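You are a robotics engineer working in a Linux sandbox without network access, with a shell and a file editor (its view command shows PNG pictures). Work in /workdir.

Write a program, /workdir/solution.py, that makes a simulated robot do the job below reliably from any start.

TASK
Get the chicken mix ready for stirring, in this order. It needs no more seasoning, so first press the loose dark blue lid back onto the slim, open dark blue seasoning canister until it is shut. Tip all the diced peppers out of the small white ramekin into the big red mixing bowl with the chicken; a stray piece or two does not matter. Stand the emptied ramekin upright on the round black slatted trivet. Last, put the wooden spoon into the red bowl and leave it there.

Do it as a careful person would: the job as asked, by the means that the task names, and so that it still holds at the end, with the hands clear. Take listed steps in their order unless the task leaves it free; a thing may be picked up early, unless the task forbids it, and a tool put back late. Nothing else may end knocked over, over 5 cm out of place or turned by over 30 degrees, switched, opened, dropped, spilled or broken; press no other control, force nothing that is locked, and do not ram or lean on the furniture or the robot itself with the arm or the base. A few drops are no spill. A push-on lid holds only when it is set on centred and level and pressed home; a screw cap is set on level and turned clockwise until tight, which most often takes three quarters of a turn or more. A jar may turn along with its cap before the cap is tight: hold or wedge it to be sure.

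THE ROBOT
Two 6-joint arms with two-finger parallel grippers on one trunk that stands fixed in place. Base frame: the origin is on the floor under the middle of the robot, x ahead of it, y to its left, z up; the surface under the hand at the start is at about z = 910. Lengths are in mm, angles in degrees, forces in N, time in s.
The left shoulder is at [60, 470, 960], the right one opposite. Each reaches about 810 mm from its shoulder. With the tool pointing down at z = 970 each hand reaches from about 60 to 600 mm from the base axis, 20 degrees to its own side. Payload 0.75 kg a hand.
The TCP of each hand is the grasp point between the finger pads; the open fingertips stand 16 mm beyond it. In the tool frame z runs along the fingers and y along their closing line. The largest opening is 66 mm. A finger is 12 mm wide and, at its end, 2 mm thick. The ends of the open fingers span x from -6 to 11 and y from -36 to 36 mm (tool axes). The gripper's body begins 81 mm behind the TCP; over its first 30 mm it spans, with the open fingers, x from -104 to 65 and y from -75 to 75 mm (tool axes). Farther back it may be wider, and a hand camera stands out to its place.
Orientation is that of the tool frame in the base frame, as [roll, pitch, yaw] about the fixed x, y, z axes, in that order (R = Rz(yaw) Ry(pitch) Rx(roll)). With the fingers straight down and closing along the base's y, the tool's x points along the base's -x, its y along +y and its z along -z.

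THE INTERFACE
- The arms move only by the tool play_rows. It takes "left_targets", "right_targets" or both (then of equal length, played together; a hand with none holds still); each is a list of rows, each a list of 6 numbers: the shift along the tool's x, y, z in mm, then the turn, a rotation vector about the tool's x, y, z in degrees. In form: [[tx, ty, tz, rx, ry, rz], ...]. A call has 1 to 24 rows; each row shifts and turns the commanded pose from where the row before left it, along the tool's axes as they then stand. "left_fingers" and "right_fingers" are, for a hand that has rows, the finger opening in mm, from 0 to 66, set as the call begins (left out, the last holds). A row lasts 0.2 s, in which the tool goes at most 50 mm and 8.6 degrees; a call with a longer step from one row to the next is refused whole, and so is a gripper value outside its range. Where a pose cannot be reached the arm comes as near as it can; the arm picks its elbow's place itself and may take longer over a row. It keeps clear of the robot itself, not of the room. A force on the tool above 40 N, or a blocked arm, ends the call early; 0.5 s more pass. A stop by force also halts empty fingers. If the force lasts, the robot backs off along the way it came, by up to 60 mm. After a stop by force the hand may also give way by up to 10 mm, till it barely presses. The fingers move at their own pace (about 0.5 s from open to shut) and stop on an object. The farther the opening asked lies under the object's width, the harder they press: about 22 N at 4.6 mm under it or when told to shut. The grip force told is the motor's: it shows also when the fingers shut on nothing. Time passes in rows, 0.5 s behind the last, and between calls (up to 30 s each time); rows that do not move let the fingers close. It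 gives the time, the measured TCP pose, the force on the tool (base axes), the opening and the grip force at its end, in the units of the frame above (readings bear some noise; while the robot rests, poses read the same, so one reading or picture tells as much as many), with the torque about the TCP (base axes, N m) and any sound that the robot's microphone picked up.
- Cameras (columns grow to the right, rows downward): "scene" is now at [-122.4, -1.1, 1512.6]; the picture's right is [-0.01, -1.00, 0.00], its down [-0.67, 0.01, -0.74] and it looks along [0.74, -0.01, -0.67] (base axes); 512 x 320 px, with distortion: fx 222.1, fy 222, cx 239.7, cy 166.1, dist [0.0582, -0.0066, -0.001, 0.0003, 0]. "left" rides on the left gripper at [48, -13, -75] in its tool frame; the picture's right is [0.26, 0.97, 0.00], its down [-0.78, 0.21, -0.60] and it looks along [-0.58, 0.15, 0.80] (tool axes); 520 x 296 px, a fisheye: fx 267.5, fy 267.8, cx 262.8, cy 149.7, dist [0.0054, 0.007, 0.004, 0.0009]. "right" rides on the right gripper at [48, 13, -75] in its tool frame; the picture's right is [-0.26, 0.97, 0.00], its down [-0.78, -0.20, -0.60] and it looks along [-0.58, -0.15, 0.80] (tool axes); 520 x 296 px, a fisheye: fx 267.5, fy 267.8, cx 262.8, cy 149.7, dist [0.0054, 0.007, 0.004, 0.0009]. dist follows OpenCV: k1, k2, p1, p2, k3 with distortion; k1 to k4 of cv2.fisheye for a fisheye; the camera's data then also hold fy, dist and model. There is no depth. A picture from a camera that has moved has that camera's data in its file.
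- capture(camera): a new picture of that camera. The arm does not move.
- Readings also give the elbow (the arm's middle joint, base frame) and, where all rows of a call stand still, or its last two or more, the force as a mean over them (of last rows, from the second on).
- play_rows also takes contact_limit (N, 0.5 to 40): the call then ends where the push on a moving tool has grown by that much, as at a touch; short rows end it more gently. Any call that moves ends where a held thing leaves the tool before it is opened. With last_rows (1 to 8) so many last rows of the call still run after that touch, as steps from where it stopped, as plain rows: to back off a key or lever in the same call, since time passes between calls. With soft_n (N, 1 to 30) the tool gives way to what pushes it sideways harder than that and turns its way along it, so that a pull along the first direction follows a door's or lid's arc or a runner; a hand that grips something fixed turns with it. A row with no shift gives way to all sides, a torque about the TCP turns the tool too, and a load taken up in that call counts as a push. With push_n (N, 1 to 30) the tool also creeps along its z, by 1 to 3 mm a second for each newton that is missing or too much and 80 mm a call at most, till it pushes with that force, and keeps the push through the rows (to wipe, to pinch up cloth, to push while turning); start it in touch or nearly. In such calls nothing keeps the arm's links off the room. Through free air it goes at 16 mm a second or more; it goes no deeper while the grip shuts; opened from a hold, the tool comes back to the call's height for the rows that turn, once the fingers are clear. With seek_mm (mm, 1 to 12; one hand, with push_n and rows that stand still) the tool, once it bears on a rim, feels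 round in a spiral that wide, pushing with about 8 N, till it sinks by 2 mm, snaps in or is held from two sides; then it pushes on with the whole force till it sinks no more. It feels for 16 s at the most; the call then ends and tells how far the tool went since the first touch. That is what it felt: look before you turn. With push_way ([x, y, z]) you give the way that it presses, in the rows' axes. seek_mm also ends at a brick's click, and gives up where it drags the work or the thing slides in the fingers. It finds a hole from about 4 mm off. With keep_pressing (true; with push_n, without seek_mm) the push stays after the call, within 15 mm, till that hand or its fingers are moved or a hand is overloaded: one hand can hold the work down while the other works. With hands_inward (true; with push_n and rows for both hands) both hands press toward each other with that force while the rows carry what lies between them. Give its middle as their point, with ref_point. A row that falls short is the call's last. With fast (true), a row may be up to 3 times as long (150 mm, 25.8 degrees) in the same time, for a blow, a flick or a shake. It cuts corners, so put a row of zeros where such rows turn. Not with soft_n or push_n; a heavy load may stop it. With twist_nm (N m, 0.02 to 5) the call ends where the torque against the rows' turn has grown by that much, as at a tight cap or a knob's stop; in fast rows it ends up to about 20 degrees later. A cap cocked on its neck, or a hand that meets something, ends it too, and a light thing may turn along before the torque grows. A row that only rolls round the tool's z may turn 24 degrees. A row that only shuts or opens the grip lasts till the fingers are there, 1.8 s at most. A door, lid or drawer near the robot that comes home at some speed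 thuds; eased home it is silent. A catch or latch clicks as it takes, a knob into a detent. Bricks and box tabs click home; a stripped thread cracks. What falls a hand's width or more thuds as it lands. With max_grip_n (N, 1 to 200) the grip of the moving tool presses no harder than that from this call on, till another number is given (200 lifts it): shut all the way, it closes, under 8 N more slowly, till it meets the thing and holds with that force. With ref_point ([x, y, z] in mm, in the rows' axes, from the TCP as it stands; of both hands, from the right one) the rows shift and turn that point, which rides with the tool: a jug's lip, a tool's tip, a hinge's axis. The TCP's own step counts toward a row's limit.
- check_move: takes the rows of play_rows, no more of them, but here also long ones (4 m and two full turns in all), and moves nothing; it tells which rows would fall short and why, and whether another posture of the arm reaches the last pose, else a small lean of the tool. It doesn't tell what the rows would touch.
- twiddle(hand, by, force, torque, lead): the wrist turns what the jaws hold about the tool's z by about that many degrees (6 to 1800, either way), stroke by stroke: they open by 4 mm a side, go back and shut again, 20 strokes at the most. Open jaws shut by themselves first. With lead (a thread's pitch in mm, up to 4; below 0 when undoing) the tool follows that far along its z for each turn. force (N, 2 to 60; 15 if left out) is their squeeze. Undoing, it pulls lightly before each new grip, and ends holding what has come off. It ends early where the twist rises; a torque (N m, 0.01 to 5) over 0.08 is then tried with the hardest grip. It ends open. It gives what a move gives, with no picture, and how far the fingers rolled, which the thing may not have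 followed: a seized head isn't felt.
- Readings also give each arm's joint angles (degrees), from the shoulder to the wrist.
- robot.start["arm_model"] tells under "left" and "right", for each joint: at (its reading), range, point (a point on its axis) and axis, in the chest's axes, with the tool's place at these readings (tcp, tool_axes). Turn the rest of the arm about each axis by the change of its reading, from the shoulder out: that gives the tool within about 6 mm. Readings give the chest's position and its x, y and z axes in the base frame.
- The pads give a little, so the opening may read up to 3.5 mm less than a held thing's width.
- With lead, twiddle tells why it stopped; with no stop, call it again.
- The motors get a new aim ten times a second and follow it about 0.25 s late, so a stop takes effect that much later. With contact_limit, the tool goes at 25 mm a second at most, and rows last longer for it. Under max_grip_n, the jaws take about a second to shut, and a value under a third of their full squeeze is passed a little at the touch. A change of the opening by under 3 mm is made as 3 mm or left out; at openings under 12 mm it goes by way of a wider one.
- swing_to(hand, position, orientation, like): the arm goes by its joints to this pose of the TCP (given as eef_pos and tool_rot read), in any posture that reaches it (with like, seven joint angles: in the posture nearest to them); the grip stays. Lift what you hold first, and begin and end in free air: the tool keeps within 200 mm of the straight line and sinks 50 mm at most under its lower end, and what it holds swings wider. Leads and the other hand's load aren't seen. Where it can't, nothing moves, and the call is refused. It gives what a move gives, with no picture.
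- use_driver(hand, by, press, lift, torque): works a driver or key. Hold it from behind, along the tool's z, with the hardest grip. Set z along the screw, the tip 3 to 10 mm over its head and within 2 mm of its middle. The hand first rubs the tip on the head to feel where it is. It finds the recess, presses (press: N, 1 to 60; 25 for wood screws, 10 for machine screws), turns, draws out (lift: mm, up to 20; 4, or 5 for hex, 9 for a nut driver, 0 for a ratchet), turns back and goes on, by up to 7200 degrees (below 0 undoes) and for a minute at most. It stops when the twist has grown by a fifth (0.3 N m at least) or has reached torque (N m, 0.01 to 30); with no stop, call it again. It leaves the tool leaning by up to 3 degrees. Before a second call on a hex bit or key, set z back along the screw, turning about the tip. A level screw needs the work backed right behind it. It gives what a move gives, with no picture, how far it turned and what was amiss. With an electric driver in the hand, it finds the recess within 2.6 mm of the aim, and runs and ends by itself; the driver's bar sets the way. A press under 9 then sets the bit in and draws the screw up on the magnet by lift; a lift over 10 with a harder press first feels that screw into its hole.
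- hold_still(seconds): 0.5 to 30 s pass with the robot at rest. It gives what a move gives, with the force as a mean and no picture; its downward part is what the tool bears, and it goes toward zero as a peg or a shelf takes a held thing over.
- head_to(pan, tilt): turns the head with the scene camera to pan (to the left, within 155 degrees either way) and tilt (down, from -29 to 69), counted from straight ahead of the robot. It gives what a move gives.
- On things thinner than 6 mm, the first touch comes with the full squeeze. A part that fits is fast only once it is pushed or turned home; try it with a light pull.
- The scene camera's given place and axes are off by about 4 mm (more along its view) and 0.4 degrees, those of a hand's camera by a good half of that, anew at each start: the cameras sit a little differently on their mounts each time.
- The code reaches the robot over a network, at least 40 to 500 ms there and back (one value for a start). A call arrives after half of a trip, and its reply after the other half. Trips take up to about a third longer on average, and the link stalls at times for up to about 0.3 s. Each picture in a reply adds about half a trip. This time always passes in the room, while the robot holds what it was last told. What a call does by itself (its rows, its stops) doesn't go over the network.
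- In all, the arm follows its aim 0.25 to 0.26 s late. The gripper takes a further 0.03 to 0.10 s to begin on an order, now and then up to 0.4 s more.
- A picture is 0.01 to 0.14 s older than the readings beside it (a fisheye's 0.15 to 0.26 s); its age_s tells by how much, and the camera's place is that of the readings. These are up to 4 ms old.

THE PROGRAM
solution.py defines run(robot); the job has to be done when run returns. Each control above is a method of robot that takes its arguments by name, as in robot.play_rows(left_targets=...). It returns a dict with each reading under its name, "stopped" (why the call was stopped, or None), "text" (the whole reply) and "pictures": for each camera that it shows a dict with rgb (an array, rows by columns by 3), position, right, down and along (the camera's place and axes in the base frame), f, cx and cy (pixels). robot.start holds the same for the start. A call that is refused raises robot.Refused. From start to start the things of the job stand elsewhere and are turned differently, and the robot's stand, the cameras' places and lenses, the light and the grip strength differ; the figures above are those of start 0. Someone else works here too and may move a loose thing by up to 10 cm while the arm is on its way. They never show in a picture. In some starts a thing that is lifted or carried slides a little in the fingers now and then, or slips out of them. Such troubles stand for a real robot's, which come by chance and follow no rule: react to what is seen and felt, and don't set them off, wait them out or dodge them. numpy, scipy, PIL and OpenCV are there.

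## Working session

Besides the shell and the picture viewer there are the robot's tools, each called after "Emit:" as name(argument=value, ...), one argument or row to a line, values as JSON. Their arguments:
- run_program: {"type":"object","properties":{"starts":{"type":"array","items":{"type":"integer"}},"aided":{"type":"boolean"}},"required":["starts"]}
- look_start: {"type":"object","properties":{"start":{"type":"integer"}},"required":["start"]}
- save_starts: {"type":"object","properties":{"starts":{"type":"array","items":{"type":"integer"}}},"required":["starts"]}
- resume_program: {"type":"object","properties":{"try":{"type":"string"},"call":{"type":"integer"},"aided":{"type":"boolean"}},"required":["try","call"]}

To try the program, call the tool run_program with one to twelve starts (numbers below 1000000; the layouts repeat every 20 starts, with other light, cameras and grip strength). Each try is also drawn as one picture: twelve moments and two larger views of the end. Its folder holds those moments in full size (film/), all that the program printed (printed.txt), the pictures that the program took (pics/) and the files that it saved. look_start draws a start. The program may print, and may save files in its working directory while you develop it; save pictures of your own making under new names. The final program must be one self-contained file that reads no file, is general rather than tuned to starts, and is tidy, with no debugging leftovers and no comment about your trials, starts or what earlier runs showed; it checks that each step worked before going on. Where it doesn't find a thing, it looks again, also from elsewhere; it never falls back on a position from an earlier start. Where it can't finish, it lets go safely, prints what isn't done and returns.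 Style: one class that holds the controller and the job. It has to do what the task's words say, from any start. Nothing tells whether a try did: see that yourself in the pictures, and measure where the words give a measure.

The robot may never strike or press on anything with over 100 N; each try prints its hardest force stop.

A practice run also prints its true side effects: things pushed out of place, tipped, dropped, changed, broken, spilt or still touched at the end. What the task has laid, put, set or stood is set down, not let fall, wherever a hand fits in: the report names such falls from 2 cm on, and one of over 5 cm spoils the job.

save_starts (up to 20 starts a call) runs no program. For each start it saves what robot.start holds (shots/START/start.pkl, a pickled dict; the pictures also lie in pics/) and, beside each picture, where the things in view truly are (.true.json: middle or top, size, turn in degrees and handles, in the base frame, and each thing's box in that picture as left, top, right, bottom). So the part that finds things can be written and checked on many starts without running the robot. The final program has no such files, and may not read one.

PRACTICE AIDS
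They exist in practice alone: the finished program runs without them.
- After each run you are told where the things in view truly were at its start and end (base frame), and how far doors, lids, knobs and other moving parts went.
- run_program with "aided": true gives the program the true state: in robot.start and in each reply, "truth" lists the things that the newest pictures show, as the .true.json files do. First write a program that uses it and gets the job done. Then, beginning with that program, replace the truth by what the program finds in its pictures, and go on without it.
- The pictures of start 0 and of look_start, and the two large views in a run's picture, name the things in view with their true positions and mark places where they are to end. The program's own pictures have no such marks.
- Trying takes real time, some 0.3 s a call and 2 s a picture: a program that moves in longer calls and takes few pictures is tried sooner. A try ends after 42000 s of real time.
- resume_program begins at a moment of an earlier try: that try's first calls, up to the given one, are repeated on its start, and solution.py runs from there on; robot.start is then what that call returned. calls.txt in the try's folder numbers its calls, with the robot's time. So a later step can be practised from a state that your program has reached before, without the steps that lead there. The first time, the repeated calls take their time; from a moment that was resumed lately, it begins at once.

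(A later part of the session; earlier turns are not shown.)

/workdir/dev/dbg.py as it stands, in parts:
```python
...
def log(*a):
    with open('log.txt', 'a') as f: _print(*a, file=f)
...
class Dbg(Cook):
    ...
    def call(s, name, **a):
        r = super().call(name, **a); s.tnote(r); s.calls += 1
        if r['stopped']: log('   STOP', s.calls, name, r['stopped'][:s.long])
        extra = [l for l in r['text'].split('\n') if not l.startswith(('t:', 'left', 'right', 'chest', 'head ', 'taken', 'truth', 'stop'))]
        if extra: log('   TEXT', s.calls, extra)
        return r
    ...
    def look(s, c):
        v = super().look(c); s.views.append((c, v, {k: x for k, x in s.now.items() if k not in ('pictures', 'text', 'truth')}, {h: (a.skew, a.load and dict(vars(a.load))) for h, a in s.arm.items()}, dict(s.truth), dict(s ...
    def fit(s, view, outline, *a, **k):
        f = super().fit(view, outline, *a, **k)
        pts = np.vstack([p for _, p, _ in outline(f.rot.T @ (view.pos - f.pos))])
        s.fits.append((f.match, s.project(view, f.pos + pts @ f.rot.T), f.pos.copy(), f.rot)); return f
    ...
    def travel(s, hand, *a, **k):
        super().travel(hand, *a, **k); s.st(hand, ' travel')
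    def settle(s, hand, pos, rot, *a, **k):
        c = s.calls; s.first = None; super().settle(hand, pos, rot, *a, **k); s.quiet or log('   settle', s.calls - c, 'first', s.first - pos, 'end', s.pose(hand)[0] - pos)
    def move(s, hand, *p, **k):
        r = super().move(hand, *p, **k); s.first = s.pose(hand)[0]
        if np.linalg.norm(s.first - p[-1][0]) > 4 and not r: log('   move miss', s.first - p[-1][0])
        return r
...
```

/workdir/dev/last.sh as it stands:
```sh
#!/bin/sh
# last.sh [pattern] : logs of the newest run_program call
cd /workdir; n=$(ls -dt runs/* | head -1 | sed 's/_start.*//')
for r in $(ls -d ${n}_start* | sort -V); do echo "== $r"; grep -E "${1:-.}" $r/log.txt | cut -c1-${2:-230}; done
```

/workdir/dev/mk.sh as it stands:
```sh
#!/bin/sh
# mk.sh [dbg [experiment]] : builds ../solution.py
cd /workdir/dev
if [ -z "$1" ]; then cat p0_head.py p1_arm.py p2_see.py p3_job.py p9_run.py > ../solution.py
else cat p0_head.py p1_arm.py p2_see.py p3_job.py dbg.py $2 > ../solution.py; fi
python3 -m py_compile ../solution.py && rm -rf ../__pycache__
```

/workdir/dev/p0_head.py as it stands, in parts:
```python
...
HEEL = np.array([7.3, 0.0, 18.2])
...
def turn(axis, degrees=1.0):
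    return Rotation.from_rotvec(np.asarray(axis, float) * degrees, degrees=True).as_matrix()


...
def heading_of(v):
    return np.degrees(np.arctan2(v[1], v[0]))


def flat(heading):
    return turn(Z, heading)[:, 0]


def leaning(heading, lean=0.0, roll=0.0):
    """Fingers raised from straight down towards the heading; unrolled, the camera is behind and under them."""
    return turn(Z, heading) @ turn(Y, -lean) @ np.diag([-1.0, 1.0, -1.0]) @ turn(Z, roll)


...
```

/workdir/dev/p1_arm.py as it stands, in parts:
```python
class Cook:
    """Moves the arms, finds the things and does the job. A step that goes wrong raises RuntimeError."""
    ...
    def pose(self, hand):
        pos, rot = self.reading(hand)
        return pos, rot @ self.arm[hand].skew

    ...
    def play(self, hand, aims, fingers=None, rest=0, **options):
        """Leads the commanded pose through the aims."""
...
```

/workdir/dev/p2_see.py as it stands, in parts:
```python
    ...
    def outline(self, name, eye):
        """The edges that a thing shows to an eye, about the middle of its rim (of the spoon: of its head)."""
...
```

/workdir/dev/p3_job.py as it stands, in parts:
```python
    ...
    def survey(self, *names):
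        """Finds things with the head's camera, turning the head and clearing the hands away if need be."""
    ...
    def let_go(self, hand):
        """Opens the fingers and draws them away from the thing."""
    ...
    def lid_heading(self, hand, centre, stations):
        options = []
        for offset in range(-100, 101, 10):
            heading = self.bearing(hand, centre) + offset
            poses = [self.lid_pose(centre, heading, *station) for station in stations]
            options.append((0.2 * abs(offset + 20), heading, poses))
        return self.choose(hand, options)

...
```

View /workdir/dev/m.png

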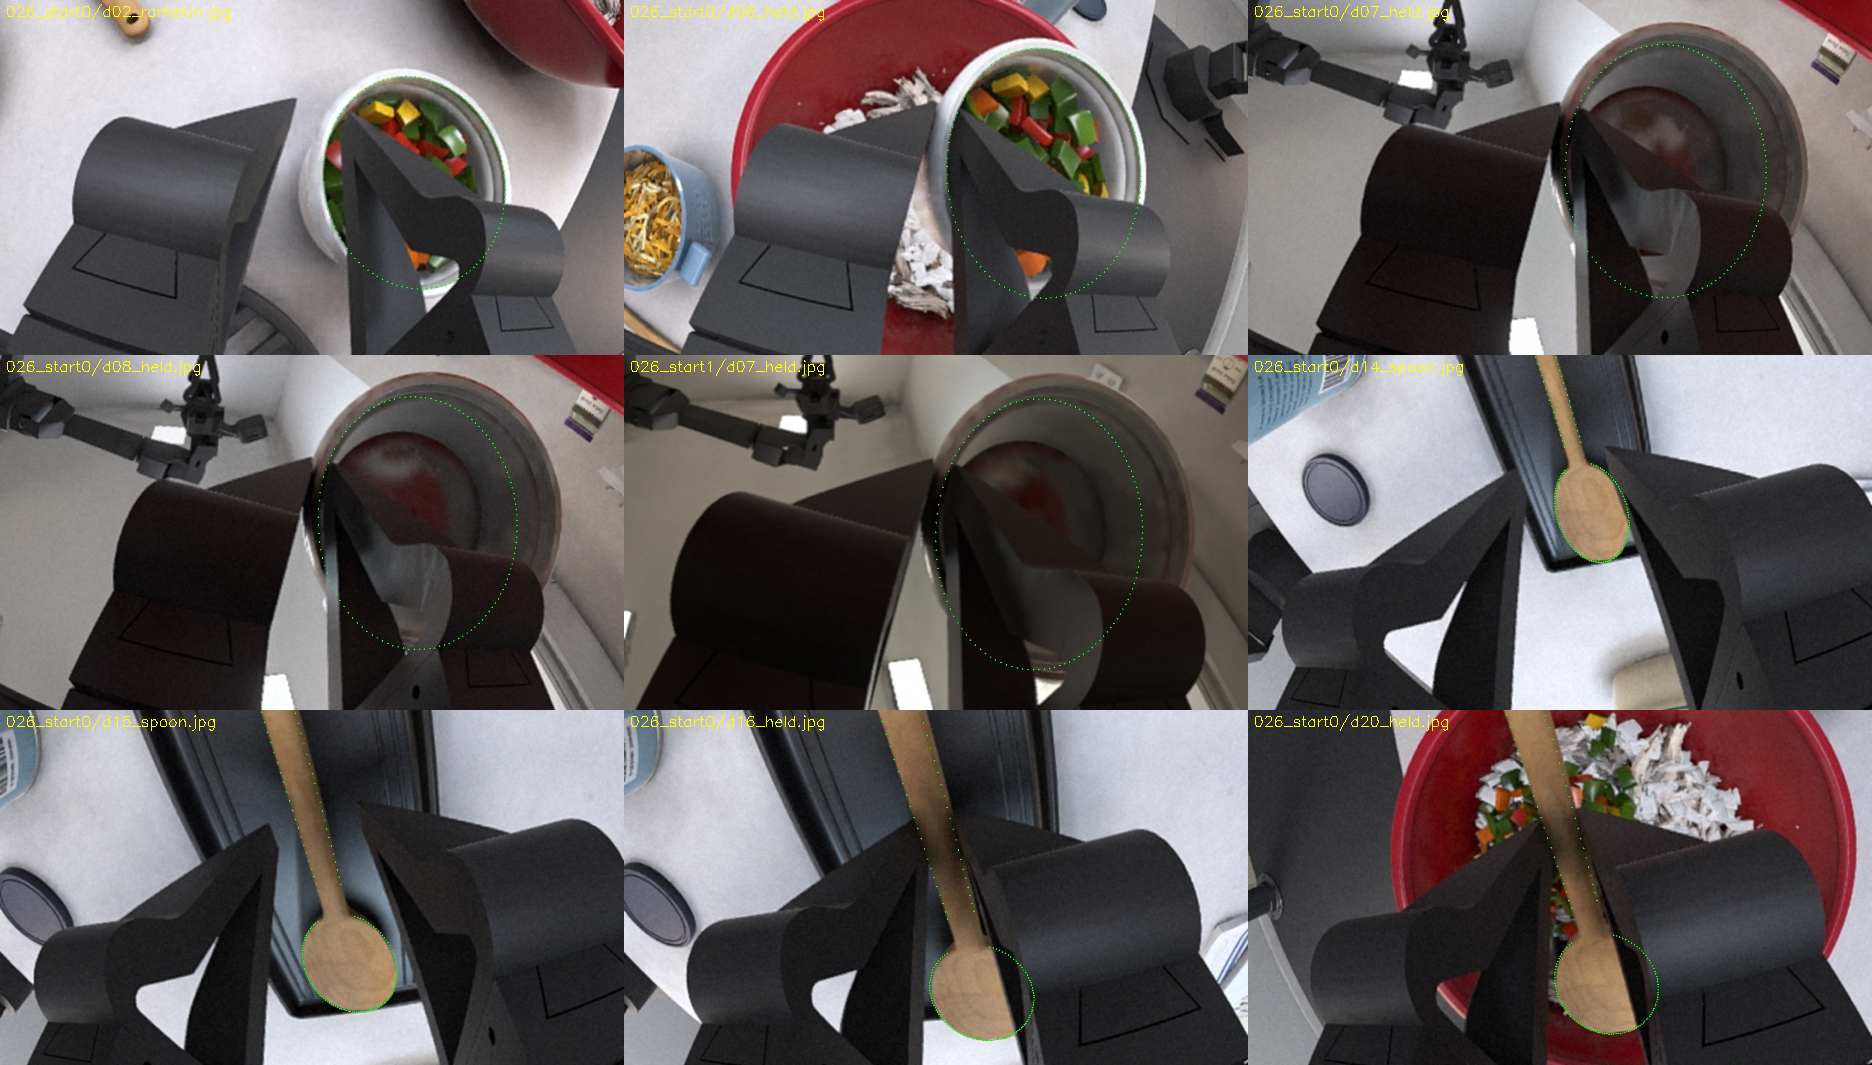

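```bash
cd /workdir/dev; cat > e1.py <<'E'
class E(Dbg):
    lean = 41.
    def lid_pose(s, centre, heading, ahead, up, aside=0.0):
        rot = leaning(heading, s.lean)
        return centre + turn(Z, heading) @ (ahead, aside, up) - rot @ HEEL, rot
    def rel(s, h, hd):
        v = s.look(h); pos, rot = s.pose(h); heel = pos + rot @ HEEL
        f = max((s.fit(v, lambda e: s.outline('lid', e), heel - k * flat(hd) + 7 * Z, np.eye(3), [8, 8, 3, 2, 2, .01], (10, 5, 3, 2)) for k in (16, 21)), key=lambda f: f.match)
        t = s.truth['canister lid']
        return '%s w%.1f g%.0f y%.0f t%d' % (turn(Z, -hd) @ (f.pos - heel), s.now[h + '_width'], s.now[h + '_finger_force'], t['yaw'] - heading_of(rot[:, 2]), t['tilt'])
    def sight(s, *a, **k): return Cook.sight(s, *a, **k)
    def grip(s, *a): Cook.grip(s, *a)
    def save(s): pass
    def run(s):
        s.survey('lid', 'canister', 'bowl'); h = 'right'; home = None
        for s.lean, dh, a1 in VARS:
            try: hd, q = s.lid_heading(h, s.at['lid'], [(-20, 35), (30, 0), (7, 0)])
            except RuntimeError: log('RES', s.lean, 'no way'); continue
            hd += dh
            if home is None:
                s.travel(h, *s.lid_pose(s.at['lid'], hd, -50, 55), q, fingers=66); s.sight(h, 'lid', 130); home = s.at['lid'].copy()
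            s.move(h, s.lid_pose(s.at['lid'], hd, 0, 24)); s.sight(h, 'lid', 60)
            s.settle(h, *s.lid_pose(s.at['lid'], hd, 8, 13), 1.5, 1); s.sight(h, 'lid'); home[2] = s.at['lid'][2]
            at = lambda *k: s.lid_pose(s.at['lid'], hd, *k)
            out = []
            try:
                s.move(h, at(30, 11), at(30, 3), step=10); s.settle(h, *at(26, 0), 1.2, 1, step=3); s.move(h, at(a1, -2.5), step=3)
                out.append(s.rel(h, hd)); s.grip(h, 62.5); out.append(s.rel(h, hd))
                pos, rot = s.pose(h); p = pos + (home - s.at['lid']) + 4 * flat(hd)
                s.move(h, (pos + 8 * Z, rot), step=4); out.append(s.rel(h, hd))
                for k in range(2):
                    s.move(h, *[(p + 14 * Z + d * flat(hd + 60), rot) for d in (20, -20, 20, -20, 0)], step=40)
                    s.call('hold_still', seconds=4); out.append(s.rel(h, hd))
                s.move(h, (p + 1.5 * Z, rot), step=4); s.at['lid'] = home.copy(); res = 'OK  '
            except RuntimeError as e: res = 'LOST'
            s.arm[h].load = SimpleNamespace(name='lid', opening=66); s.let_go(h)
            if s.now[h + '_width'] < 65.6: s.grip(h, 60); s.grip(h, 66)
            log('RES', res, s.lean, round(hd), a1, ' | '.join(out))
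VARS = [(41, 0, 12), (41, -6, 12), (41, -12, 12), (50, 0, 12), (50, -6, 12), (50, -12, 12), (56, 0, 14), (56, -6, 14)]
EXP = E
E
./mk.sh dbg e1.py
```

```text
(no output)
```

Emit:
run_program(
  starts=[0,1],
  aided=true,
)

```text
start 0: the program ran to its end; ended at 252 s after 171 calls; force stops 0; side effects: none; picture: runs/027_start0/film.png
truly, at the start (base frame, mm): seasoning canister middle [400.0, -280.0, 965.0], turned -90.0 degrees; ramekin middle [360.0, 190.0, 939.0], turned -90.0 degrees; mixing bowl middle [400.0, -50.0, 966.0], turned -90.0 degrees; trivet middle [340.0, 360.0, 919.0], turned -90.0 degrees; wooden spoon middle [537.0, -345.0, 922.0], turned -89.0 degrees; canister lid middle [340.0, -380.0, 914.0], turned -90.0 degrees; spoon rest middle [537.0, -335.0, 917.0], turned -89.0 degrees; top worktop unit drawer middle [458.0, 370.0, 780.0], slid to 0.0 (shut 0.0, open 475.0)
truly, at the end (base frame, mm): seasoning canister middle [400.0, -280.0, 965.0], turned -90.0 degrees; ramekin middle [360.0, 190.0, 939.0], turned -90.0 degrees; mixing bowl middle [400.0, -50.0, 966.0], turned -90.0 degrees; trivet middle [340.0, 360.0, 919.0], turned -90.0 degrees; wooden spoon middle [537.0, -345.0, 922.0], turned -89.0 degrees; canister lid middle [340.0, -375.0, 914.0], turned -83.0 degrees; spoon rest middle [537.0, -335.0, 917.0], turned -89.0 degrees; top worktop unit drawer middle [458.0, 370.0, 780.0], slid to 0.0 (shut 0.0, open 475.0); chip bowl middle [580.0, -750.0, 953.0], turned -90.0 degrees
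truly, parts that move: top worktop unit drawer slides from 0 (shut) to 475 (open) mm: 0 at the start, 0 to 0 on the way, 0 at the end; right pan cupboard door turns from 0 (shut) to 108 (open) degrees: 0 at the start, 0 to 0 on the way, 0 at the end

start 1: the program ran to its end; ended at 217 s after 132 calls; force stops 0; side effects: none; picture: runs/027_start1/film.png
truly, at the start (base frame, mm): seasoning canister middle [400.0, -280.0, 965.0], turned -90.0 degrees; ramekin middle [360.0, 190.0, 939.0], turned -90.0 degrees; mixing bowl middle [400.0, -50.0, 966.0], turned -90.0 degrees; trivet middle [340.0, 360.0, 919.0], turned -90.0 degrees; wooden spoon middle [537.0, -345.0, 922.0], turned -89.0 degrees; canister lid middle [340.0, -380.0, 914.0], turned -90.0 degrees; spoon rest middle [537.0, -335.0, 917.0], turned -89.0 degrees; top worktop unit drawer middle [458.0, 370.0, 780.0], slid to 0.0 (shut 0.0, open 475.0); chip bowl middle [580.0, -750.0, 953.0], turned -90.0 degrees
truly, at the end (base frame, mm): seasoning canister middle [404.0, -279.0, 965.0], turned -90.0 degrees; ramekin middle [360.0, 190.0, 939.0], turned -90.0 degrees; mixing bowl middle [400.0, -50.0, 966.0], turned -90.0 degrees; trivet middle [340.0, 360.0, 919.0], turned -90.0 degrees; wooden spoon middle [537.0, -345.0, 922.0], turned -89.0 degrees; canister lid middle [344.0, -371.0, 914.0], turned -97.0 degrees; spoon rest middle [537.0, -335.0, 917.0], turned -89.0 degrees; top worktop unit drawer middle [458.0, 370.0, 780.0], slid to 0.0 (shut 0.0, open 475.0); chip bowl middle [580.0, -750.0, 953.0], turned -90.0 degrees
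truly, parts that move: top worktop unit drawer slides from 0 (shut) to 475 (open) mm: 0 at the start, 0 to 0 on the way, 0 at the end; right pan cupboard door turns from 0 (shut) to 108 (open) degrees: 0 at the start, 0 to 0 on the way, 0 at the end
```

```bash
cd /workdir; dev/last.sh 'RES|Error|STOP' 260
```

```text
== runs/027_start0
RES OK   41 -13 12 [-16.7  -0.5   7.3] w65.9 g0 y-77 t0 | [-16.6  -0.6   7.4] w65.1 g14 y-77 t0 | [-15.7  -0.1   7.4] w65.1 g14 y-77 t0 | [-16.5  -0.3   7.3] w65.0 g14 y-77 t0 | [-16.6  -0.2   7.3] w65.0 g14 y-77 t0
   STOP 41 play_rows stopped in row 4 (right hand): the held thing left the tool; the commanded pose is now the
RES LOST 41 -18 12 [-16.4  -0.3   7.2] w65.9 g0 y-71 t0 | [-16.1  -0.2   7. ] w65.3 g14 y-71 t0 | [-15.5   0.    7.2] w65.3 g14 y-71 t0
RES OK   41 -24 12 [-15.4  -0.3   6.5] w65.9 g0 y-69 t0 | [-15.3  -0.4   6.6] w65.0 g13 y-69 t0 | [-14.8  -0.3   6.8] w65.0 g13 y-70 t1 | [-15.6  -0.2   6.7] w65.0 g13 y-70 t1 | [-15.6  -0.3   6.6] w65.0 g13 y-70 t1
   STOP 81 play_rows stopped in row 3 (right hand): the held thing left the tool; the commanded pose is now the
RES LOST 50 -22 12 [-18.2   0.4   6.5] w65.9 g0 y-72 t0 | [-17.2   0.1   6.3] w65.3 g14 y-72 t0 | [-16.9   0.    6.4] w65.3 g14 y-72 t1
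RES OK   50 -27 12 [-17.4   0.2   5.3] w65.9 g0 y-55 t0 | [-18.3  -0.    5.2] w64.2 g9 y-55 t0 | [-17.7   0.2   5.2] w64.2 g9 y-55 t0 | [-18.    0.3   4.9] w64.2 g8 y-55 t0 | [-18.    0.2   4.9] w64.0 g9 y-55 t1
RES OK   50 -34 12 [-17.7   0.5   6.2] w65.9 g0 y-49 t0 | [-17.4   0.4   6.3] w65.3 g14 y-49 t0 | [-16.5   0.1   6.2] w65.3 g14 y-50 t0 | [-16.9   0.2   5.9] w65.3 g14 y-50 t1 | [-16.9   0.3   5.9] w65.3 g14 y-51 t1
   STOP 144 play_rows stopped in row 1 (right hand): the held thing left the tool; the commanded pose is now the
RES LOST 56 -32 14 [-20.3   0.4   6.4] w65.9 g0 y-51 t0 | [-19.8   0.4   6.5] w65.1 g13 y-51 t0 | [-15.9   0.9   8.8] w65.4 g0 y-51 t0
RES OK   56 -37 14 [-19.    0.1   6. ] w65.6 g0 y-46 t0 | [-19.    0.1   6.2] w64.8 g11 y-47 t0 | [-19.1   0.    6.1] w64.8 g11 y-46 t0 | [-19.1  -0.1   6. ] w64.8 g10 y-47 t1 | [-19.1  -0.    6. ] w64.8 g11 y-47 t1
== runs/027_start1
RES OK   41 -2 12 [-15.7  -0.6   7.1] w65.9 g0 y-89 t0 | [-18.   -1.5   8.2] w65.0 g17 y-89 t0 | [-14.8  -0.1   7.3] w65.0 g17 y-89 t0 | [-15.3  -0.1   7. ] w64.8 g17 y-89 t0 | [-15.4  -0.1   7. ] w64.8 g17 y-89 t0
   STOP 38 play_rows stopped in row 2 (right hand): the held thing left the tool; the commanded pose is now the
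RES LOST 41 -18 12 [-16.7  -0.5   7. ] w65.9 g0 y-75 t0 | [-18.   -0.    6.5] w63.1 g5 y-76 t0
RES OK   41 -34 12 [-15.9  -0.5   6.8] w65.9 g0 y-61 t0 | [-15.7  -0.6   6.8] w65.2 g17 y-61 t0 | [-15.8  -0.6   6.8] w65.2 g17 y-62 t1 | [-15.8  -0.6   6.7] w65.2 g17 y-62 t1 | [-15.9  -0.5   6.7] w65.2 g17 y-62 t0
RES OK   50 -32 12 [-17.9  -0.2   7.1] w65.9 g0 y-64 t0 | [-17.3  -0.2   7. ] w65.2 g17 y-64 t0 | [-17.4  -0.    7.1] w65.2 g17 y-64 t1 | [-17.2  -0.2   6.7] w65.0 g17 y-64 t1 | [-17.3  -0.3   6.7] w65.0 g17 y-65 t1
RES OK   50 -38 12 [-18.6  -0.3   6.9] w65.9 g0 y-59 t0 | [-18.8  -0.3   7.1] w65.0 g16 y-59 t0 | [-17.6  -0.6   6.8] w65.0 g17 y-59 t1 | [-18.2  -0.4   6.6] w65.0 g17 y-59 t1 | [-18.1  -0.5   6.6] w64.8 g16 y-60 t1
RES OK   50 -44 12 [-19.   -0.    7.1] w65.9 g0 y-54 t0 | [-19.2  -0.    7.1] w65.0 g18 y-54 t0 | [-18.2  -0.2   6.9] w65.0 g18 y-54 t1 | [-18.4  -0.3   6.7] w65.0 g15 y-54 t0 | [-18.6  -0.3   6.5] w65.0 g15 y-55 t1
RES 56 no way
RES 56 no way
```

```bash
cd /workdir/dev; python3 - <<'E'
s=open('e1.py').read()
i=s.index("    def run(s):")
s=s[:i]+'''    def run(s):
        s.survey('lid', 'canister', 'bowl'); h = 'right'; home = None
        for s.lean, back in VARS:
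            if home is None:
                hd, q = s.lid_heading(h, s.at['lid'], [(-20, 35), (30, 0), (7, 0)])
                s.travel(h, *s.lid_pose(s.at['lid'], hd, -40, 55), q, fingers=66); s.sight(h, 'lid', 130); home = s.at['lid'].copy()
            s.move(h, s.lid_pose(s.at['lid'], hd, 0, 24)); s.sight(h, 'lid', 60)
            s.settle(h, *s.lid_pose(s.at['lid'], hd, 8, 13), 1.5, 1); s.sight(h, 'lid'); home[2] = s.at['lid'][2]
            at = lambda *k: s.lid_pose(s.at['lid'], hd, *k)
            out = []
            try:
                s.move(h, at(30, 11), at(30, 3), step=10); s.settle(h, *at(26, 0), 1.2, 1, step=3); s.move(h, at(14, -2), step=3)
                out.append(s.rel(h, hd)); pos, rot = s.pose(h)
                if back:
                    s.move(h, (pos + 4 * Z + flat(hd), rot), step=2)
                    s.settle(h, pos + 4 * Z - back * flat(hd), rot, .6, 3, step=2); out.append(s.rel(h, hd))
                    s.move(h, (pos - back * flat(hd), rot), step=2)
                    s.press(h, pos - back * flat(hd), rot, 3, 6, 9); out.append(s.rel(h, hd))
                s.grip(h, 62.5); out.append(s.rel(h, hd))
                pos, rot = s.pose(h); p = pos + (home - s.at['lid']) + 4 * flat(hd)
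                s.move(h, (pos + 8 * Z, rot), step=4)
                s.move(h, *[(p + (14 + d / 4) * Z + d * flat(hd + 60), turn(Z, d / 5) @ rot) for d in (15, -25) * 8 + (0,)], step=40)
                out.append(s.rel(h, hd))
                s.move(h, (p + 1.5 * Z, rot), step=4); s.at['lid'] = home.copy(); res = 'OK  '
            except RuntimeError as e: res = 'LOST'
            s.arm[h].load = SimpleNamespace(name='lid', opening=66)
            try: s.let_go(h)
            except RuntimeError: pass
            if s.now[h + '_width'] < 65.6: s.grip(h, 60); s.grip(h, 66)
            log('RES', res, s.lean, round(hd), back, ' | '.join(out))
    def press(s, *a): Cook.press(s, *a)
VARS = [(50, 2), (50, 4), (50, 6)] * 2
EXP = E
'''
s=s.replace("s.now[h + '_finger_force'], t['yaw'] - heading_of(rot[:, 2]), t['tilt'])","s.now[h + '_finger_force'], t['tilt'])").replace(" y%.0f t%d"," t%d")
open('e1.py','w').write(s)
E
./mk.sh dbg e1.py
```

```text
(no output)
```

Emit:
run_program(
  starts=[0],
  aided=true,
)

```text
start 0: the program ran to its end; ended at 220 s after 158 calls; force stops 0; side effects: seasoning can/cap is still touched; picture: runs/028_start0/film.png
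truly, at the start (base frame, mm): seasoning canister middle [400.0, -280.0, 965.0], turned -90.0 degrees; ramekin middle [360.0, 190.0, 939.0], turned -90.0 degrees; mixing bowl middle [400.0, -50.0, 966.0], turned -90.0 degrees; trivet middle [340.0, 360.0, 919.0], turned -90.0 degrees; wooden spoon middle [537.0, -345.0, 922.0], turned -89.0 degrees; canister lid middle [340.0, -380.0, 914.0], turned -90.0 degrees; spoon rest middle [537.0, -335.0, 917.0], turned -89.0 degrees; top worktop unit drawer middle [458.0, 370.0, 780.0], slid to 0.0 (shut 0.0, open 475.0)
truly, at the end (base frame, mm): seasoning canister middle [400.0, -280.0, 965.0], turned -90.0 degrees; ramekin middle [360.0, 190.0, 939.0], turned -90.0 degrees; mixing bowl middle [400.0, -50.0, 966.0], turned -90.0 degrees; trivet middle [340.0, 360.0, 919.0], turned -90.0 degrees; wooden spoon middle [537.0, -345.0, 922.0], turned -89.0 degrees; canister lid middle [347.0, -388.0, 936.0], turned -126.0 degrees; spoon rest middle [537.0, -335.0, 917.0], turned -89.0 degrees; top worktop unit drawer middle [458.0, 370.0, 780.0], slid to 0.0 (shut 0.0, open 475.0); chip bowl middle [580.0, -750.0, 953.0], turned -90.0 degrees
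truly, parts that move: top worktop unit drawer slides from 0 (shut) to 475 (open) mm: 0 at the start, 0 to 0 on the way, 0 at the end; right pan cupboard door turns from 0 (shut) to 108 (open) degrees: 0 at the start, 0 to 0 on the way, 0 at the end
```

```bash
cd /workdir; dev/last.sh 'RES|Error|STOP' 260
```

```text
== runs/028_start0
   STOP 23 play_rows stopped in row 24 (right hand): the held thing left the tool; the commanded pose is now th
RES LOST 50 -33 2 [-19.2  -0.1   7.3] w65.9 g0 t0 | [-18.5  -0.9   2.8] w65.9 g0 t0 | [-19.2  -0.1   7.3] w65.9 g0 t0 | [-19.    0.    7.3] w65.3 g14 t0
   STOP 47 play_rows stopped in row 23 (right hand): the held thing left the tool; the commanded pose is now th
RES LOST 50 -33 4 [-18.6  -0.1   6.9] w65.9 g0 t0 | [-17.   -1.    2.8] w65.9 g0 t0 | [-16.6   0.    6.8] w65.9 g0 t0 | [-16.2  -0.1   6.7] w65.4 g14 t0
   STOP 72 play_rows stopped in row 19 (right hand): the held thing left the tool; the commanded pose is now th
RES LOST 50 -33 6 [-19.4   0.    6.6] w65.8 g0 t0 | [-16.5  -1.1   2.9] w65.8 g0 t0 | [-16.5   0.8   6.2] w65.9 g0 t0 | [-16.1   0.4   6. ] w65.8 g15 t0
RES OK   50 -33 2 [-17.5   0.1   6.9] w65.9 g0 t0 | [-15.6  -0.3   7. ] w65.9 g0 t0 | [-17.4  -0.1   7.2] w65.9 g0 t0 | [-17.5  -0.    7.5] w65.3 g14 t0 | [-16.8  -0.1   7.1] w65.3 g14 t0
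RES OK   50 -33 4 [-17.    0.2   5.5] w65.9 g0 t0 | [-20.5   1.1   3.4] w65.9 g0 t0 | [-14.2   0.7   6.1] w66.1 g0 t0 | [-13.6   0.5   5.9] w65.9 g13 t0 | [-15.5   0.3   4. ] w64.5 g10 t4
RES OK   50 -33 6 [-18.3   0.2   7.2] w65.9 g0 t0 | [-15.5   0.5   3.6] w65.9 g0 t0 | [-11.9   0.3   5. ] w66.1 g0 t0 | [-12.3   0.4   5.4] w65.9 g18 t0 | [-12.2   0.4   5.3] w65.9 g19 t0
```

```bash
cd /workdir/dev; python3 - <<'E'
s=open('e1.py').read()
i=s.index("    def run(s):")
s=s[:i]+'''    def run(s):
        s.survey('lid', 'canister', 'bowl'); h = 'right'; home = None
        for s.lean, fing, force in VARS:
            if home is None:
                hd, q = s.lid_heading(h, s.at['lid'], [(-20, 35), (30, 0), (7, 0)])
                s.travel(h, *s.lid_pose(s.at['lid'], hd, -40, 55), q, fingers=66); s.sight(h, 'lid', 130); home = s.at['lid'].copy()
            s.move(h, s.lid_pose(s.at['lid'], hd, 0, 24)); s.sight(h, 'lid', 60)
            s.settle(h, *s.lid_pose(s.at['lid'], hd, 8, 13), 1.5, 1); s.sight(h, 'lid'); home[2] = s.at['lid'][2]
            at = lambda *k: s.lid_pose(s.at['lid'], hd, *k)
            out = []
            try:
                s.move(h, at(32, 11), at(32, 3), step=10); s.settle(h, *at(28, 0), 1.2, 1, step=3); s.move(h, at(14, -2), step=3)
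                out.append(s.rel(h, hd)); pos, rot = s.pose(h)
                s.play(h, [], fingers=fing, rest=6, max_grip_n=force); out.append(s.rel(h, hd))
                pos, rot = s.pose(h); p = pos + (home - s.at['lid']) + 4 * flat(hd)
                s.move(h, (pos + 8 * Z, rot), step=4)
                s.move(h, *[(p + (14 + d / 4) * Z + d * flat(hd + 60), turn(Z, d / 5) @ rot) for d in (15, -25) * 8 + (0,)], step=40)
                out.append(s.rel(h, hd))
                s.move(h, (p + 1.5 * Z, rot), step=4); s.at['lid'] = home.copy(); res = 'OK  '
            except RuntimeError as e: res = 'LOST ' + str(e)[11:18]
            try:
                s.play(h, [], fingers=66, rest=4, max_grip_n=200)
                s.arm[h].load = SimpleNamespace(name='lid', opening=66); s.let_go(h)
            except RuntimeError: pass
            if s.now[h + '_width'] < 65.6: s.grip(h, 60); s.grip(h, 66)
            log('RES', res, s.lean, round(hd), fing, force, ' | '.join(out))
    def press(s, *a): Cook.press(s, *a)
VARS = [(55, 0, 2), (55, 62.5, 2), (55, 62.5, 5), (55, 62.5, 200)] * 3
EXP = E
'''
open('e1.py','w').write(s)
E
./mk.sh dbg e1.py
```

```text
(no output)
```

Emit:
run_program(
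  starts=[0],
  aided=true,
)

```text
start 0: the program ran to its end; ended at 354 s after 228 calls; force stops 0; side effects: none; picture: runs/029_start0/film.png
truly, at the start (base frame, mm): seasoning canister middle [400.0, -280.0, 965.0], turned -90.0 degrees; ramekin middle [360.0, 190.0, 939.0], turned -90.0 degrees; mixing bowl middle [400.0, -50.0, 966.0], turned -90.0 degrees; trivet middle [340.0, 360.0, 919.0], turned -90.0 degrees; wooden spoon middle [537.0, -345.0, 922.0], turned -89.0 degrees; canister lid middle [340.0, -380.0, 914.0], turned -90.0 degrees; spoon rest middle [537.0, -335.0, 917.0], turned -89.0 degrees; top worktop unit drawer middle [458.0, 370.0, 780.0], slid to 0.0 (shut 0.0, open 475.0)
truly, at the end (base frame, mm): seasoning canister middle [400.0, -280.0, 965.0], turned -90.0 degrees; ramekin middle [360.0, 190.0, 939.0], turned -90.0 degrees; mixing bowl middle [400.0, -50.0, 966.0], turned -90.0 degrees; trivet middle [340.0, 360.0, 919.0], turned -90.0 degrees; wooden spoon middle [537.0, -345.0, 922.0], turned -89.0 degrees; canister lid middle [347.0, -357.0, 914.0], turned -101.0 degrees; spoon rest middle [537.0, -335.0, 917.0], turned -89.0 degrees; top worktop unit drawer middle [458.0, 370.0, 780.0], slid to 0.0 (shut 0.0, open 475.0); chip bowl middle [580.0, -750.0, 953.0], turned -90.0 degrees
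truly, parts that move: top worktop unit drawer slides from 0 (shut) to 475 (open) mm: 0 at the start, 0 to 0 on the way, 0 at the end; right pan cupboard door turns from 0 (shut) to 108 (open) degrees: 0 at the start, 0 to 0 on the way, 0 at the end
```

```bash
cd /workdir; dev/last.sh 'RES|Error' 260
```

```text
== runs/029_start0
RES OK   55 -33 0 2 [-20.5   0.    7.1] w65.9 g0 t0 | [-19.8   0.1   6.9] w65.8 g2 t0 | [-19.6  -0.    6.7] w65.8 g2 t0
RES LOST row 15  55 -33 62.5 2 [-20.5   0.3   7.1] w65.9 g0 t0 | [-20.3   0.2   7.1] w65.8 g3 t0
RES LOST row 9 ( 55 -33 62.5 5 [-19.1   0.1   6.7] w65.8 g0 t0 | [-18.9   0.2   6.7] w65.4 g5 t0
RES OK   55 -33 62.5 200 [-19.7   0.1   7. ] w65.9 g0 t0 | [-19.3   0.1   7.1] w65.1 g14 t0 | [-18.7  -0.2   6.7] w65.1 g14 t0
RES OK   55 -33 0 2 [-18.9   0.3   6.8] w65.9 g0 t0 | [-19.1   0.2   6.9] w65.8 g2 t0 | [-18.6  -0.    6.5] w65.8 g3 t1
RES LOST row 4 ( 55 -33 62.5 2 [-18.7   0.3   6.5] w65.9 g0 t0 | [-18.7   0.3   6.6] w65.8 g2 t0
RES LOST row 13  55 -33 62.5 5 [-20.5   0.2   7. ] w65.6 g0 t0 | [-19.8   0.1   6.9] w65.0 g6 t0
RES LOST row 8 ( 55 -33 62.5 200 [-20.1   0.2   6.9] w65.8 g1 t0 | [-20.3   0.1   7. ] w65.0 g12 t0
RES LOST row 16  55 -33 0 2 [-20.1  -0.1   6.8] w65.8 g0 t0 | [-20.5  -0.1   7.1] w65.6 g2 t0
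RES OK   55 -33 62.5 2 [-19.7  -0.4   4.7] w65.8 g0 t0 | [-20.1   0.3   4.8] w64.2 g3 t0 | [-21.7   1.7   6.4] w64.2 g2 t1
RES OK   55 -33 62.5 5 [-20.8  -2.6   3.5] w65.9 g0 t0 | [-20.7  -0.9   4.7] w62.7 g0 t1 | [-15.8   2.4   7.4] w62.9 g0 t0
RES OK   55 -33 62.5 200 [-19.5  -2.2   3.1] w65.9 g0 t0 | [-19.7   0.1   3.9] w62.9 g0 t0 | [-16.   -1.3   7. ] w62.9 g0 t0
```

```bash
cd /workdir/dev; sed -i 's/^VARS = .*/VARS = [(48, 62.5, 200)] * 5/' e1.py; ./mk.sh dbg e1.py
```

```text
(no output)
```

Emit:
run_program(
  starts=[1,2,3,4,5,6,7,16],
  aided=true,
)

```text
start 1: the program ran to its end; ended at 164 s after 98 calls; force stops 0; side effects: none; picture: runs/030_start1/film.png
truly, at the start (base frame, mm): seasoning canister middle [400.0, -280.0, 965.0], turned -90.0 degrees; ramekin middle [360.0, 190.0, 939.0], turned -90.0 degrees; mixing bowl middle [400.0, -50.0, 966.0], turned -90.0 degrees; trivet middle [340.0, 360.0, 919.0], turned -90.0 degrees; wooden spoon middle [537.0, -345.0, 922.0], turned -89.0 degrees; canister lid middle [340.0, -380.0, 914.0], turned -90.0 degrees; spoon rest middle [537.0, -335.0, 917.0], turned -89.0 degrees; top worktop unit drawer middle [458.0, 370.0, 780.0], slid to 0.0 (shut 0.0, open 475.0); chip bowl middle [580.0, -750.0, 953.0], turned -90.0 degrees
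truly, at the end (base frame, mm): seasoning canister middle [400.0, -280.0, 965.0], turned -90.0 degrees; ramekin middle [360.0, 190.0, 939.0], turned -90.0 degrees; mixing bowl middle [400.0, -50.0, 966.0], turned -90.0 degrees; trivet middle [340.0, 360.0, 919.0], turned -90.0 degrees; wooden spoon middle [537.0, -345.0, 922.0], turned -89.0 degrees; canister lid middle [340.0, -377.0, 914.0], turned -90.0 degrees; spoon rest middle [537.0, -335.0, 917.0], turned -89.0 degrees; top worktop unit drawer middle [458.0, 370.0, 780.0], slid to 0.0 (shut 0.0, open 475.0); chip bowl middle [580.0, -750.0, 953.0], turned -90.0 degrees
truly, parts that move: top worktop unit drawer slides from 0 (shut) to 475 (open) mm: 0 at the start, 0 to 0 on the way, 0 at the end; right pan cupboard door turns from 0 (shut) to 108 (open) degrees: 0 at the start, 0 to 0 on the way, 0 at the end

start 2: the program ran to its end; ended at 152 s after 100 calls; force stops 0; side effects: none; picture: runs/030_start2/film.png
truly, at the start (base frame, mm): seasoning canister middle [400.0, -180.0, 965.0], turned -90.0 degrees; ramekin middle [360.0, 290.0, 939.0], turned -90.0 degrees; mixing bowl middle [400.0, 50.0, 966.0], turned -90.0 degrees; trivet middle [340.0, 460.0, 919.0], turned -90.0 degrees; wooden spoon middle [537.0, -245.0, 922.0], turned -89.0 degrees; canister lid middle [340.0, -280.0, 914.0], turned -90.0 degrees; chip bowl middle [580.0, -650.0, 953.0], turned -90.0 degrees; top worktop unit drawer middle [458.0, 470.0, 780.0], slid to 0.0 (shut 0.0, open 475.0); spoon rest middle [537.0, -235.0, 917.0], turned -89.0 degrees
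truly, at the end (base frame, mm): seasoning canister middle [400.0, -180.0, 965.0], turned -90.0 degrees; ramekin middle [360.0, 290.0, 939.0], turned -90.0 degrees; mixing bowl middle [400.0, 50.0, 966.0], turned -90.0 degrees; trivet middle [340.0, 460.0, 919.0], turned -90.0 degrees; wooden spoon middle [537.0, -245.0, 922.0], turned -89.0 degrees; canister lid middle [303.0, -290.0, 914.0], turned -90.0 degrees; spoon rest middle [537.0, -235.0, 917.0], turned -89.0 degrees; top worktop unit drawer middle [458.0, 470.0, 780.0], slid to 0.0 (shut 0.0, open 475.0); chip bowl middle [580.0, -650.0, 953.0], turned -90.0 degrees
truly, parts that move: top worktop unit drawer slides from 0 (shut) to 475 (open) mm: 0 at the start, 0 to 0 on the way, 0 at the end; right pan cupboard door turns from 0 (shut) to 108 (open) degrees: 0 at the start, 0 to 0 on the way, 0 at the end

start 3: the program ran to its end; ended at 5 s after 4 calls; force stops 0; side effects: none; picture: runs/030_start3/film.png
truly, at the start (base frame, mm): seasoning canister middle [400.0, -280.0, 965.0], turned -90.0 degrees; ramekin middle [360.0, 190.0, 939.0], turned -90.0 degrees; mixing bowl middle [400.0, -50.0, 966.0], turned -90.0 degrees; trivet middle [340.0, 360.0, 919.0], turned -90.0 degrees; wooden spoon middle [537.0, -345.0, 922.0], turned -89.0 degrees; canister lid middle [340.0, -380.0, 914.0], turned -90.0 degrees; spoon rest middle [537.0, -335.0, 917.0], turned -89.0 degrees; top worktop unit drawer middle [458.0, 370.0, 780.0], slid to 0.0 (shut 0.0, open 475.0)
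truly, at the end (base frame, mm): seasoning canister middle [400.0, -280.0, 965.0], turned -90.0 degrees; ramekin middle [360.0, 190.0, 939.0], turned -90.0 degrees; mixing bowl middle [400.0, -50.0, 966.0], turned -90.0 degrees; trivet middle [340.0, 360.0, 919.0], turned -90.0 degrees; wooden spoon middle [537.0, -345.0, 922.0], turned -89.0 degrees; canister lid middle [340.0, -380.0, 914.0], turned -90.0 degrees; spoon rest middle [537.0, -335.0, 917.0], turned -89.0 degrees; top worktop unit drawer middle [458.0, 370.0, 780.0], slid to 0.0 (shut 0.0, open 475.0)
truly, parts that move: top worktop unit drawer slides from 0 (shut) to 475 (open) mm: 0 at the start, 0 to 0 on the way, 0 at the end

start 4: the program ran to its end; ended at 152 s after 101 calls; force stops 0; side effects: none; picture: runs/030_start4/film.png
truly, at the start (base frame, mm): seasoning canister middle [400.0, -280.0, 965.0], turned -90.0 degrees; ramekin middle [360.0, 190.0, 939.0], turned -90.0 degrees; mixing bowl middle [400.0, -50.0, 966.0], turned -90.0 degrees; trivet middle [340.0, 360.0, 919.0], turned -90.0 degrees; wooden spoon middle [537.0, -345.0, 922.0], turned -89.0 degrees; canister lid middle [340.0, -380.0, 914.0], turned -90.0 degrees; spoon rest middle [537.0, -335.0, 917.0], turned -89.0 degrees; top worktop unit drawer middle [458.0, 370.0, 780.0], slid to 0.0 (shut 0.0, open 475.0)
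truly, at the end (base frame, mm): seasoning canister middle [400.0, -280.0, 965.0], turned -90.0 degrees; ramekin middle [360.0, 190.0, 939.0], turned -90.0 degrees; mixing bowl middle [400.0, -50.0, 966.0], turned -90.0 degrees; trivet middle [340.0, 360.0, 919.0], turned -90.0 degrees; wooden spoon middle [537.0, -345.0, 922.0], turned -89.0 degrees; canister lid middle [341.0, -382.0, 914.0], turned -90.0 degrees; spoon rest middle [537.0, -335.0, 917.0], turned -89.0 degrees; top worktop unit drawer middle [458.0, 370.0, 780.0], slid to 0.0 (shut 0.0, open 475.0); chip bowl middle [580.0, -750.0, 953.0], turned -90.0 degrees
truly, parts that move: top worktop unit drawer slides from 0 (shut) to 475 (open) mm: 0 at the start, 0 to 0 on the way, 0 at the end; right pan cupboard door turns from 0 (shut) to 108 (open) degrees: 0 at the start, 0 to 0 on the way, 0 at the end

start 5: the program ran to its end; ended at 34 s after 26 calls; force stops 0; side effects: seasoning can/cap is still touched; picture: runs/030_start5/film.png
truly, at the start (base frame, mm): seasoning canister middle [400.0, -230.0, 965.0], turned -90.0 degrees; ramekin middle [360.0, 240.0, 939.0], turned -90.0 degrees; mixing bowl middle [400.0, 0.0, 966.0], turned -90.0 degrees; trivet middle [340.0, 410.0, 919.0], turned -90.0 degrees; wooden spoon middle [537.0, -295.0, 922.0], turned -89.0 degrees; canister lid middle [340.0, -330.0, 914.0], turned -90.0 degrees; spoon rest middle [537.0, -285.0, 917.0], turned -89.0 degrees; top worktop unit drawer middle [458.0, 420.0, 780.0], slid to 0.0 (shut 0.0, open 475.0); chip bowl middle [580.0, -700.0, 953.0], turned -90.0 degrees
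truly, at the end (base frame, mm): seasoning canister middle [400.0, -230.0, 965.0], turned -90.0 degrees; ramekin middle [360.0, 240.0, 939.0], turned -90.0 degrees; mixing bowl middle [400.0, 0.0, 966.0], turned -90.0 degrees; trivet middle [340.0, 410.0, 919.0], turned -90.0 degrees; wooden spoon middle [537.0, -295.0, 922.0], turned -89.0 degrees; canister lid middle [318.0, -335.0, 938.0], turned -91.0 degrees; spoon rest middle [537.0, -285.0, 917.0], turned -89.0 degrees; top worktop unit drawer middle [458.0, 420.0, 780.0], slid to 0.0 (shut 0.0, open 475.0); chip bowl middle [580.0, -700.0, 953.0], turned -90.0 degrees
truly, parts that move: top worktop unit drawer slides from 0 (shut) to 475 (open) mm: 0 at the start, 0 to 0 on the way, 0 at the end; right pan cupboard door turns from 0 (shut) to 108 (open) degrees: 0 at the start, 0 to 0 on the way, 0 at the end

start 6: the program ran to its end; ended at 128 s after 100 calls; force stops 0; side effects: none; picture: runs/030_start6/film.png
truly, at the start (base frame, mm): seasoning canister middle [400.0, -280.0, 965.0], turned -90.0 degrees; ramekin middle [360.0, 190.0, 939.0], turned -90.0 degrees; mixing bowl middle [400.0, -50.0, 966.0], turned -90.0 degrees; trivet middle [340.0, 360.0, 919.0], turned -90.0 degrees; wooden spoon middle [537.0, -345.0, 922.0], turned -89.0 degrees; canister lid middle [340.0, -380.0, 914.0], turned -90.0 degrees; spoon rest middle [537.0, -335.0, 917.0], turned -89.0 degrees; top worktop unit drawer middle [458.0, 370.0, 780.0], slid to 0.0 (shut 0.0, open 475.0)
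truly, at the end (base frame, mm): seasoning canister middle [400.0, -280.0, 965.0], turned -90.0 degrees; ramekin middle [360.0, 190.0, 939.0], turned -90.0 degrees; mixing bowl middle [400.0, -50.0, 966.0], turned -90.0 degrees; trivet middle [340.0, 360.0, 919.0], turned -90.0 degrees; wooden spoon middle [537.0, -345.0, 922.0], turned -89.0 degrees; canister lid middle [339.0, -376.0, 914.0], turned -71.0 degrees; spoon rest middle [537.0, -335.0, 917.0], turned -89.0 degrees; top worktop unit drawer middle [458.0, 370.0, 780.0], slid to 0.0 (shut 0.0, open 475.0); chip bowl middle [580.0, -750.0, 953.0], turned -90.0 degrees; right pan cupboard door middle [259.0, -503.0, 511.0], turned to 0.0 degrees (shut 0.0, open 108.0)
truly, parts that move: top worktop unit drawer slides from 0 (shut) to 475 (open) mm: 0 at the start, 0 to 0 on the way, 0 at the end; right pan cupboard door turns from 0 (shut) to 108 (open) degrees: 0 at the start, 0 to 0 on the way, 0 at the end

start 7: the program ran to its end; ended at 155 s after 97 calls; force stops 0; side effects: none; picture: runs/030_start7/film.png
truly, at the start (base frame, mm): seasoning canister middle [400.0, -280.0, 965.0], turned -90.0 degrees; ramekin middle [360.0, 190.0, 939.0], turned -90.0 degrees; mixing bowl middle [400.0, -50.0, 966.0], turned -90.0 degrees; trivet middle [340.0, 360.0, 919.0], turned -90.0 degrees; wooden spoon middle [537.0, -345.0, 922.0], turned -89.0 degrees; canister lid middle [340.0, -380.0, 914.0], turned -90.0 degrees; spoon rest middle [537.0, -335.0, 917.0], turned -89.0 degrees; top worktop unit drawer middle [458.0, 370.0, 780.0], slid to 0.0 (shut 0.0, open 475.0)
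truly, at the end (base frame, mm): seasoning canister middle [400.0, -280.0, 965.0], turned -90.0 degrees; ramekin middle [360.0, 190.0, 939.0], turned -90.0 degrees; mixing bowl middle [400.0, -50.0, 966.0], turned -90.0 degrees; trivet middle [340.0, 360.0, 919.0], turned -90.0 degrees; wooden spoon middle [537.0, -345.0, 922.0], turned -89.0 degrees; canister lid middle [345.0, -376.0, 914.0], turned -91.0 degrees; spoon rest middle [537.0, -335.0, 917.0], turned -89.0 degrees; top worktop unit drawer middle [458.0, 370.0, 780.0], slid to 0.0 (shut 0.0, open 475.0); chip bowl middle [580.0, -750.0, 953.0], turned -90.0 degrees
truly, parts that move: top worktop unit drawer slides from 0 (shut) to 475 (open) mm: 0 at the start, 0 to 0 on the way, 0 at the end; right pan cupboard door turns from 0 (shut) to 108 (open) degrees: 0 at the start, 0 to 0 on the way, 0 at the end

start 16: the program ran to its end; ended at 124 s after 96 calls; force stops 0; side effects: none; picture: runs/030_start16/film.png
truly, at the start (base frame, mm): seasoning canister middle [450.0, -280.0, 965.0], turned -90.0 degrees; ramekin middle [410.0, 190.0, 939.0], turned -90.0 degrees; mixing bowl middle [450.0, -50.0, 966.0], turned -90.0 degrees; trivet middle [390.0, 360.0, 919.0], turned -90.0 degrees; wooden spoon middle [587.0, -345.0, 922.0], turned -89.0 degrees; canister lid middle [390.0, -380.0, 914.0], turned -90.0 degrees; spoon rest middle [587.0, -335.0, 917.0], turned -89.0 degrees; top worktop unit drawer middle [508.0, 370.0, 780.0], slid to 0.0 (shut 0.0, open 475.0)
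truly, at the end (base frame, mm): seasoning canister middle [450.0, -280.0, 965.0], turned -90.0 degrees; ramekin middle [410.0, 190.0, 939.0], turned -90.0 degrees; mixing bowl middle [450.0, -50.0, 966.0], turned -90.0 degrees; trivet middle [390.0, 360.0, 919.0], turned -90.0 degrees; wooden spoon middle [587.0, -345.0, 922.0], turned -89.0 degrees; canister lid middle [370.0, -382.0, 914.0], turned -87.0 degrees; spoon rest middle [587.0, -335.0, 917.0], turned -89.0 degrees; chip bowl middle [630.0, -750.0, 953.0], turned -90.0 degrees; top worktop unit drawer middle [508.0, 370.0, 780.0], slid to 0.0 (shut 0.0, open 475.0)
truly, parts that move: top worktop unit drawer slides from 0 (shut) to 475 (open) mm: 0 at the start, 0 to 0 on the way, 0 at the end; right pan cupboard door turns from 0 (shut) to 108 (open) degrees: 0 at the start, 0 to 0 on the way, 0 at the end
```

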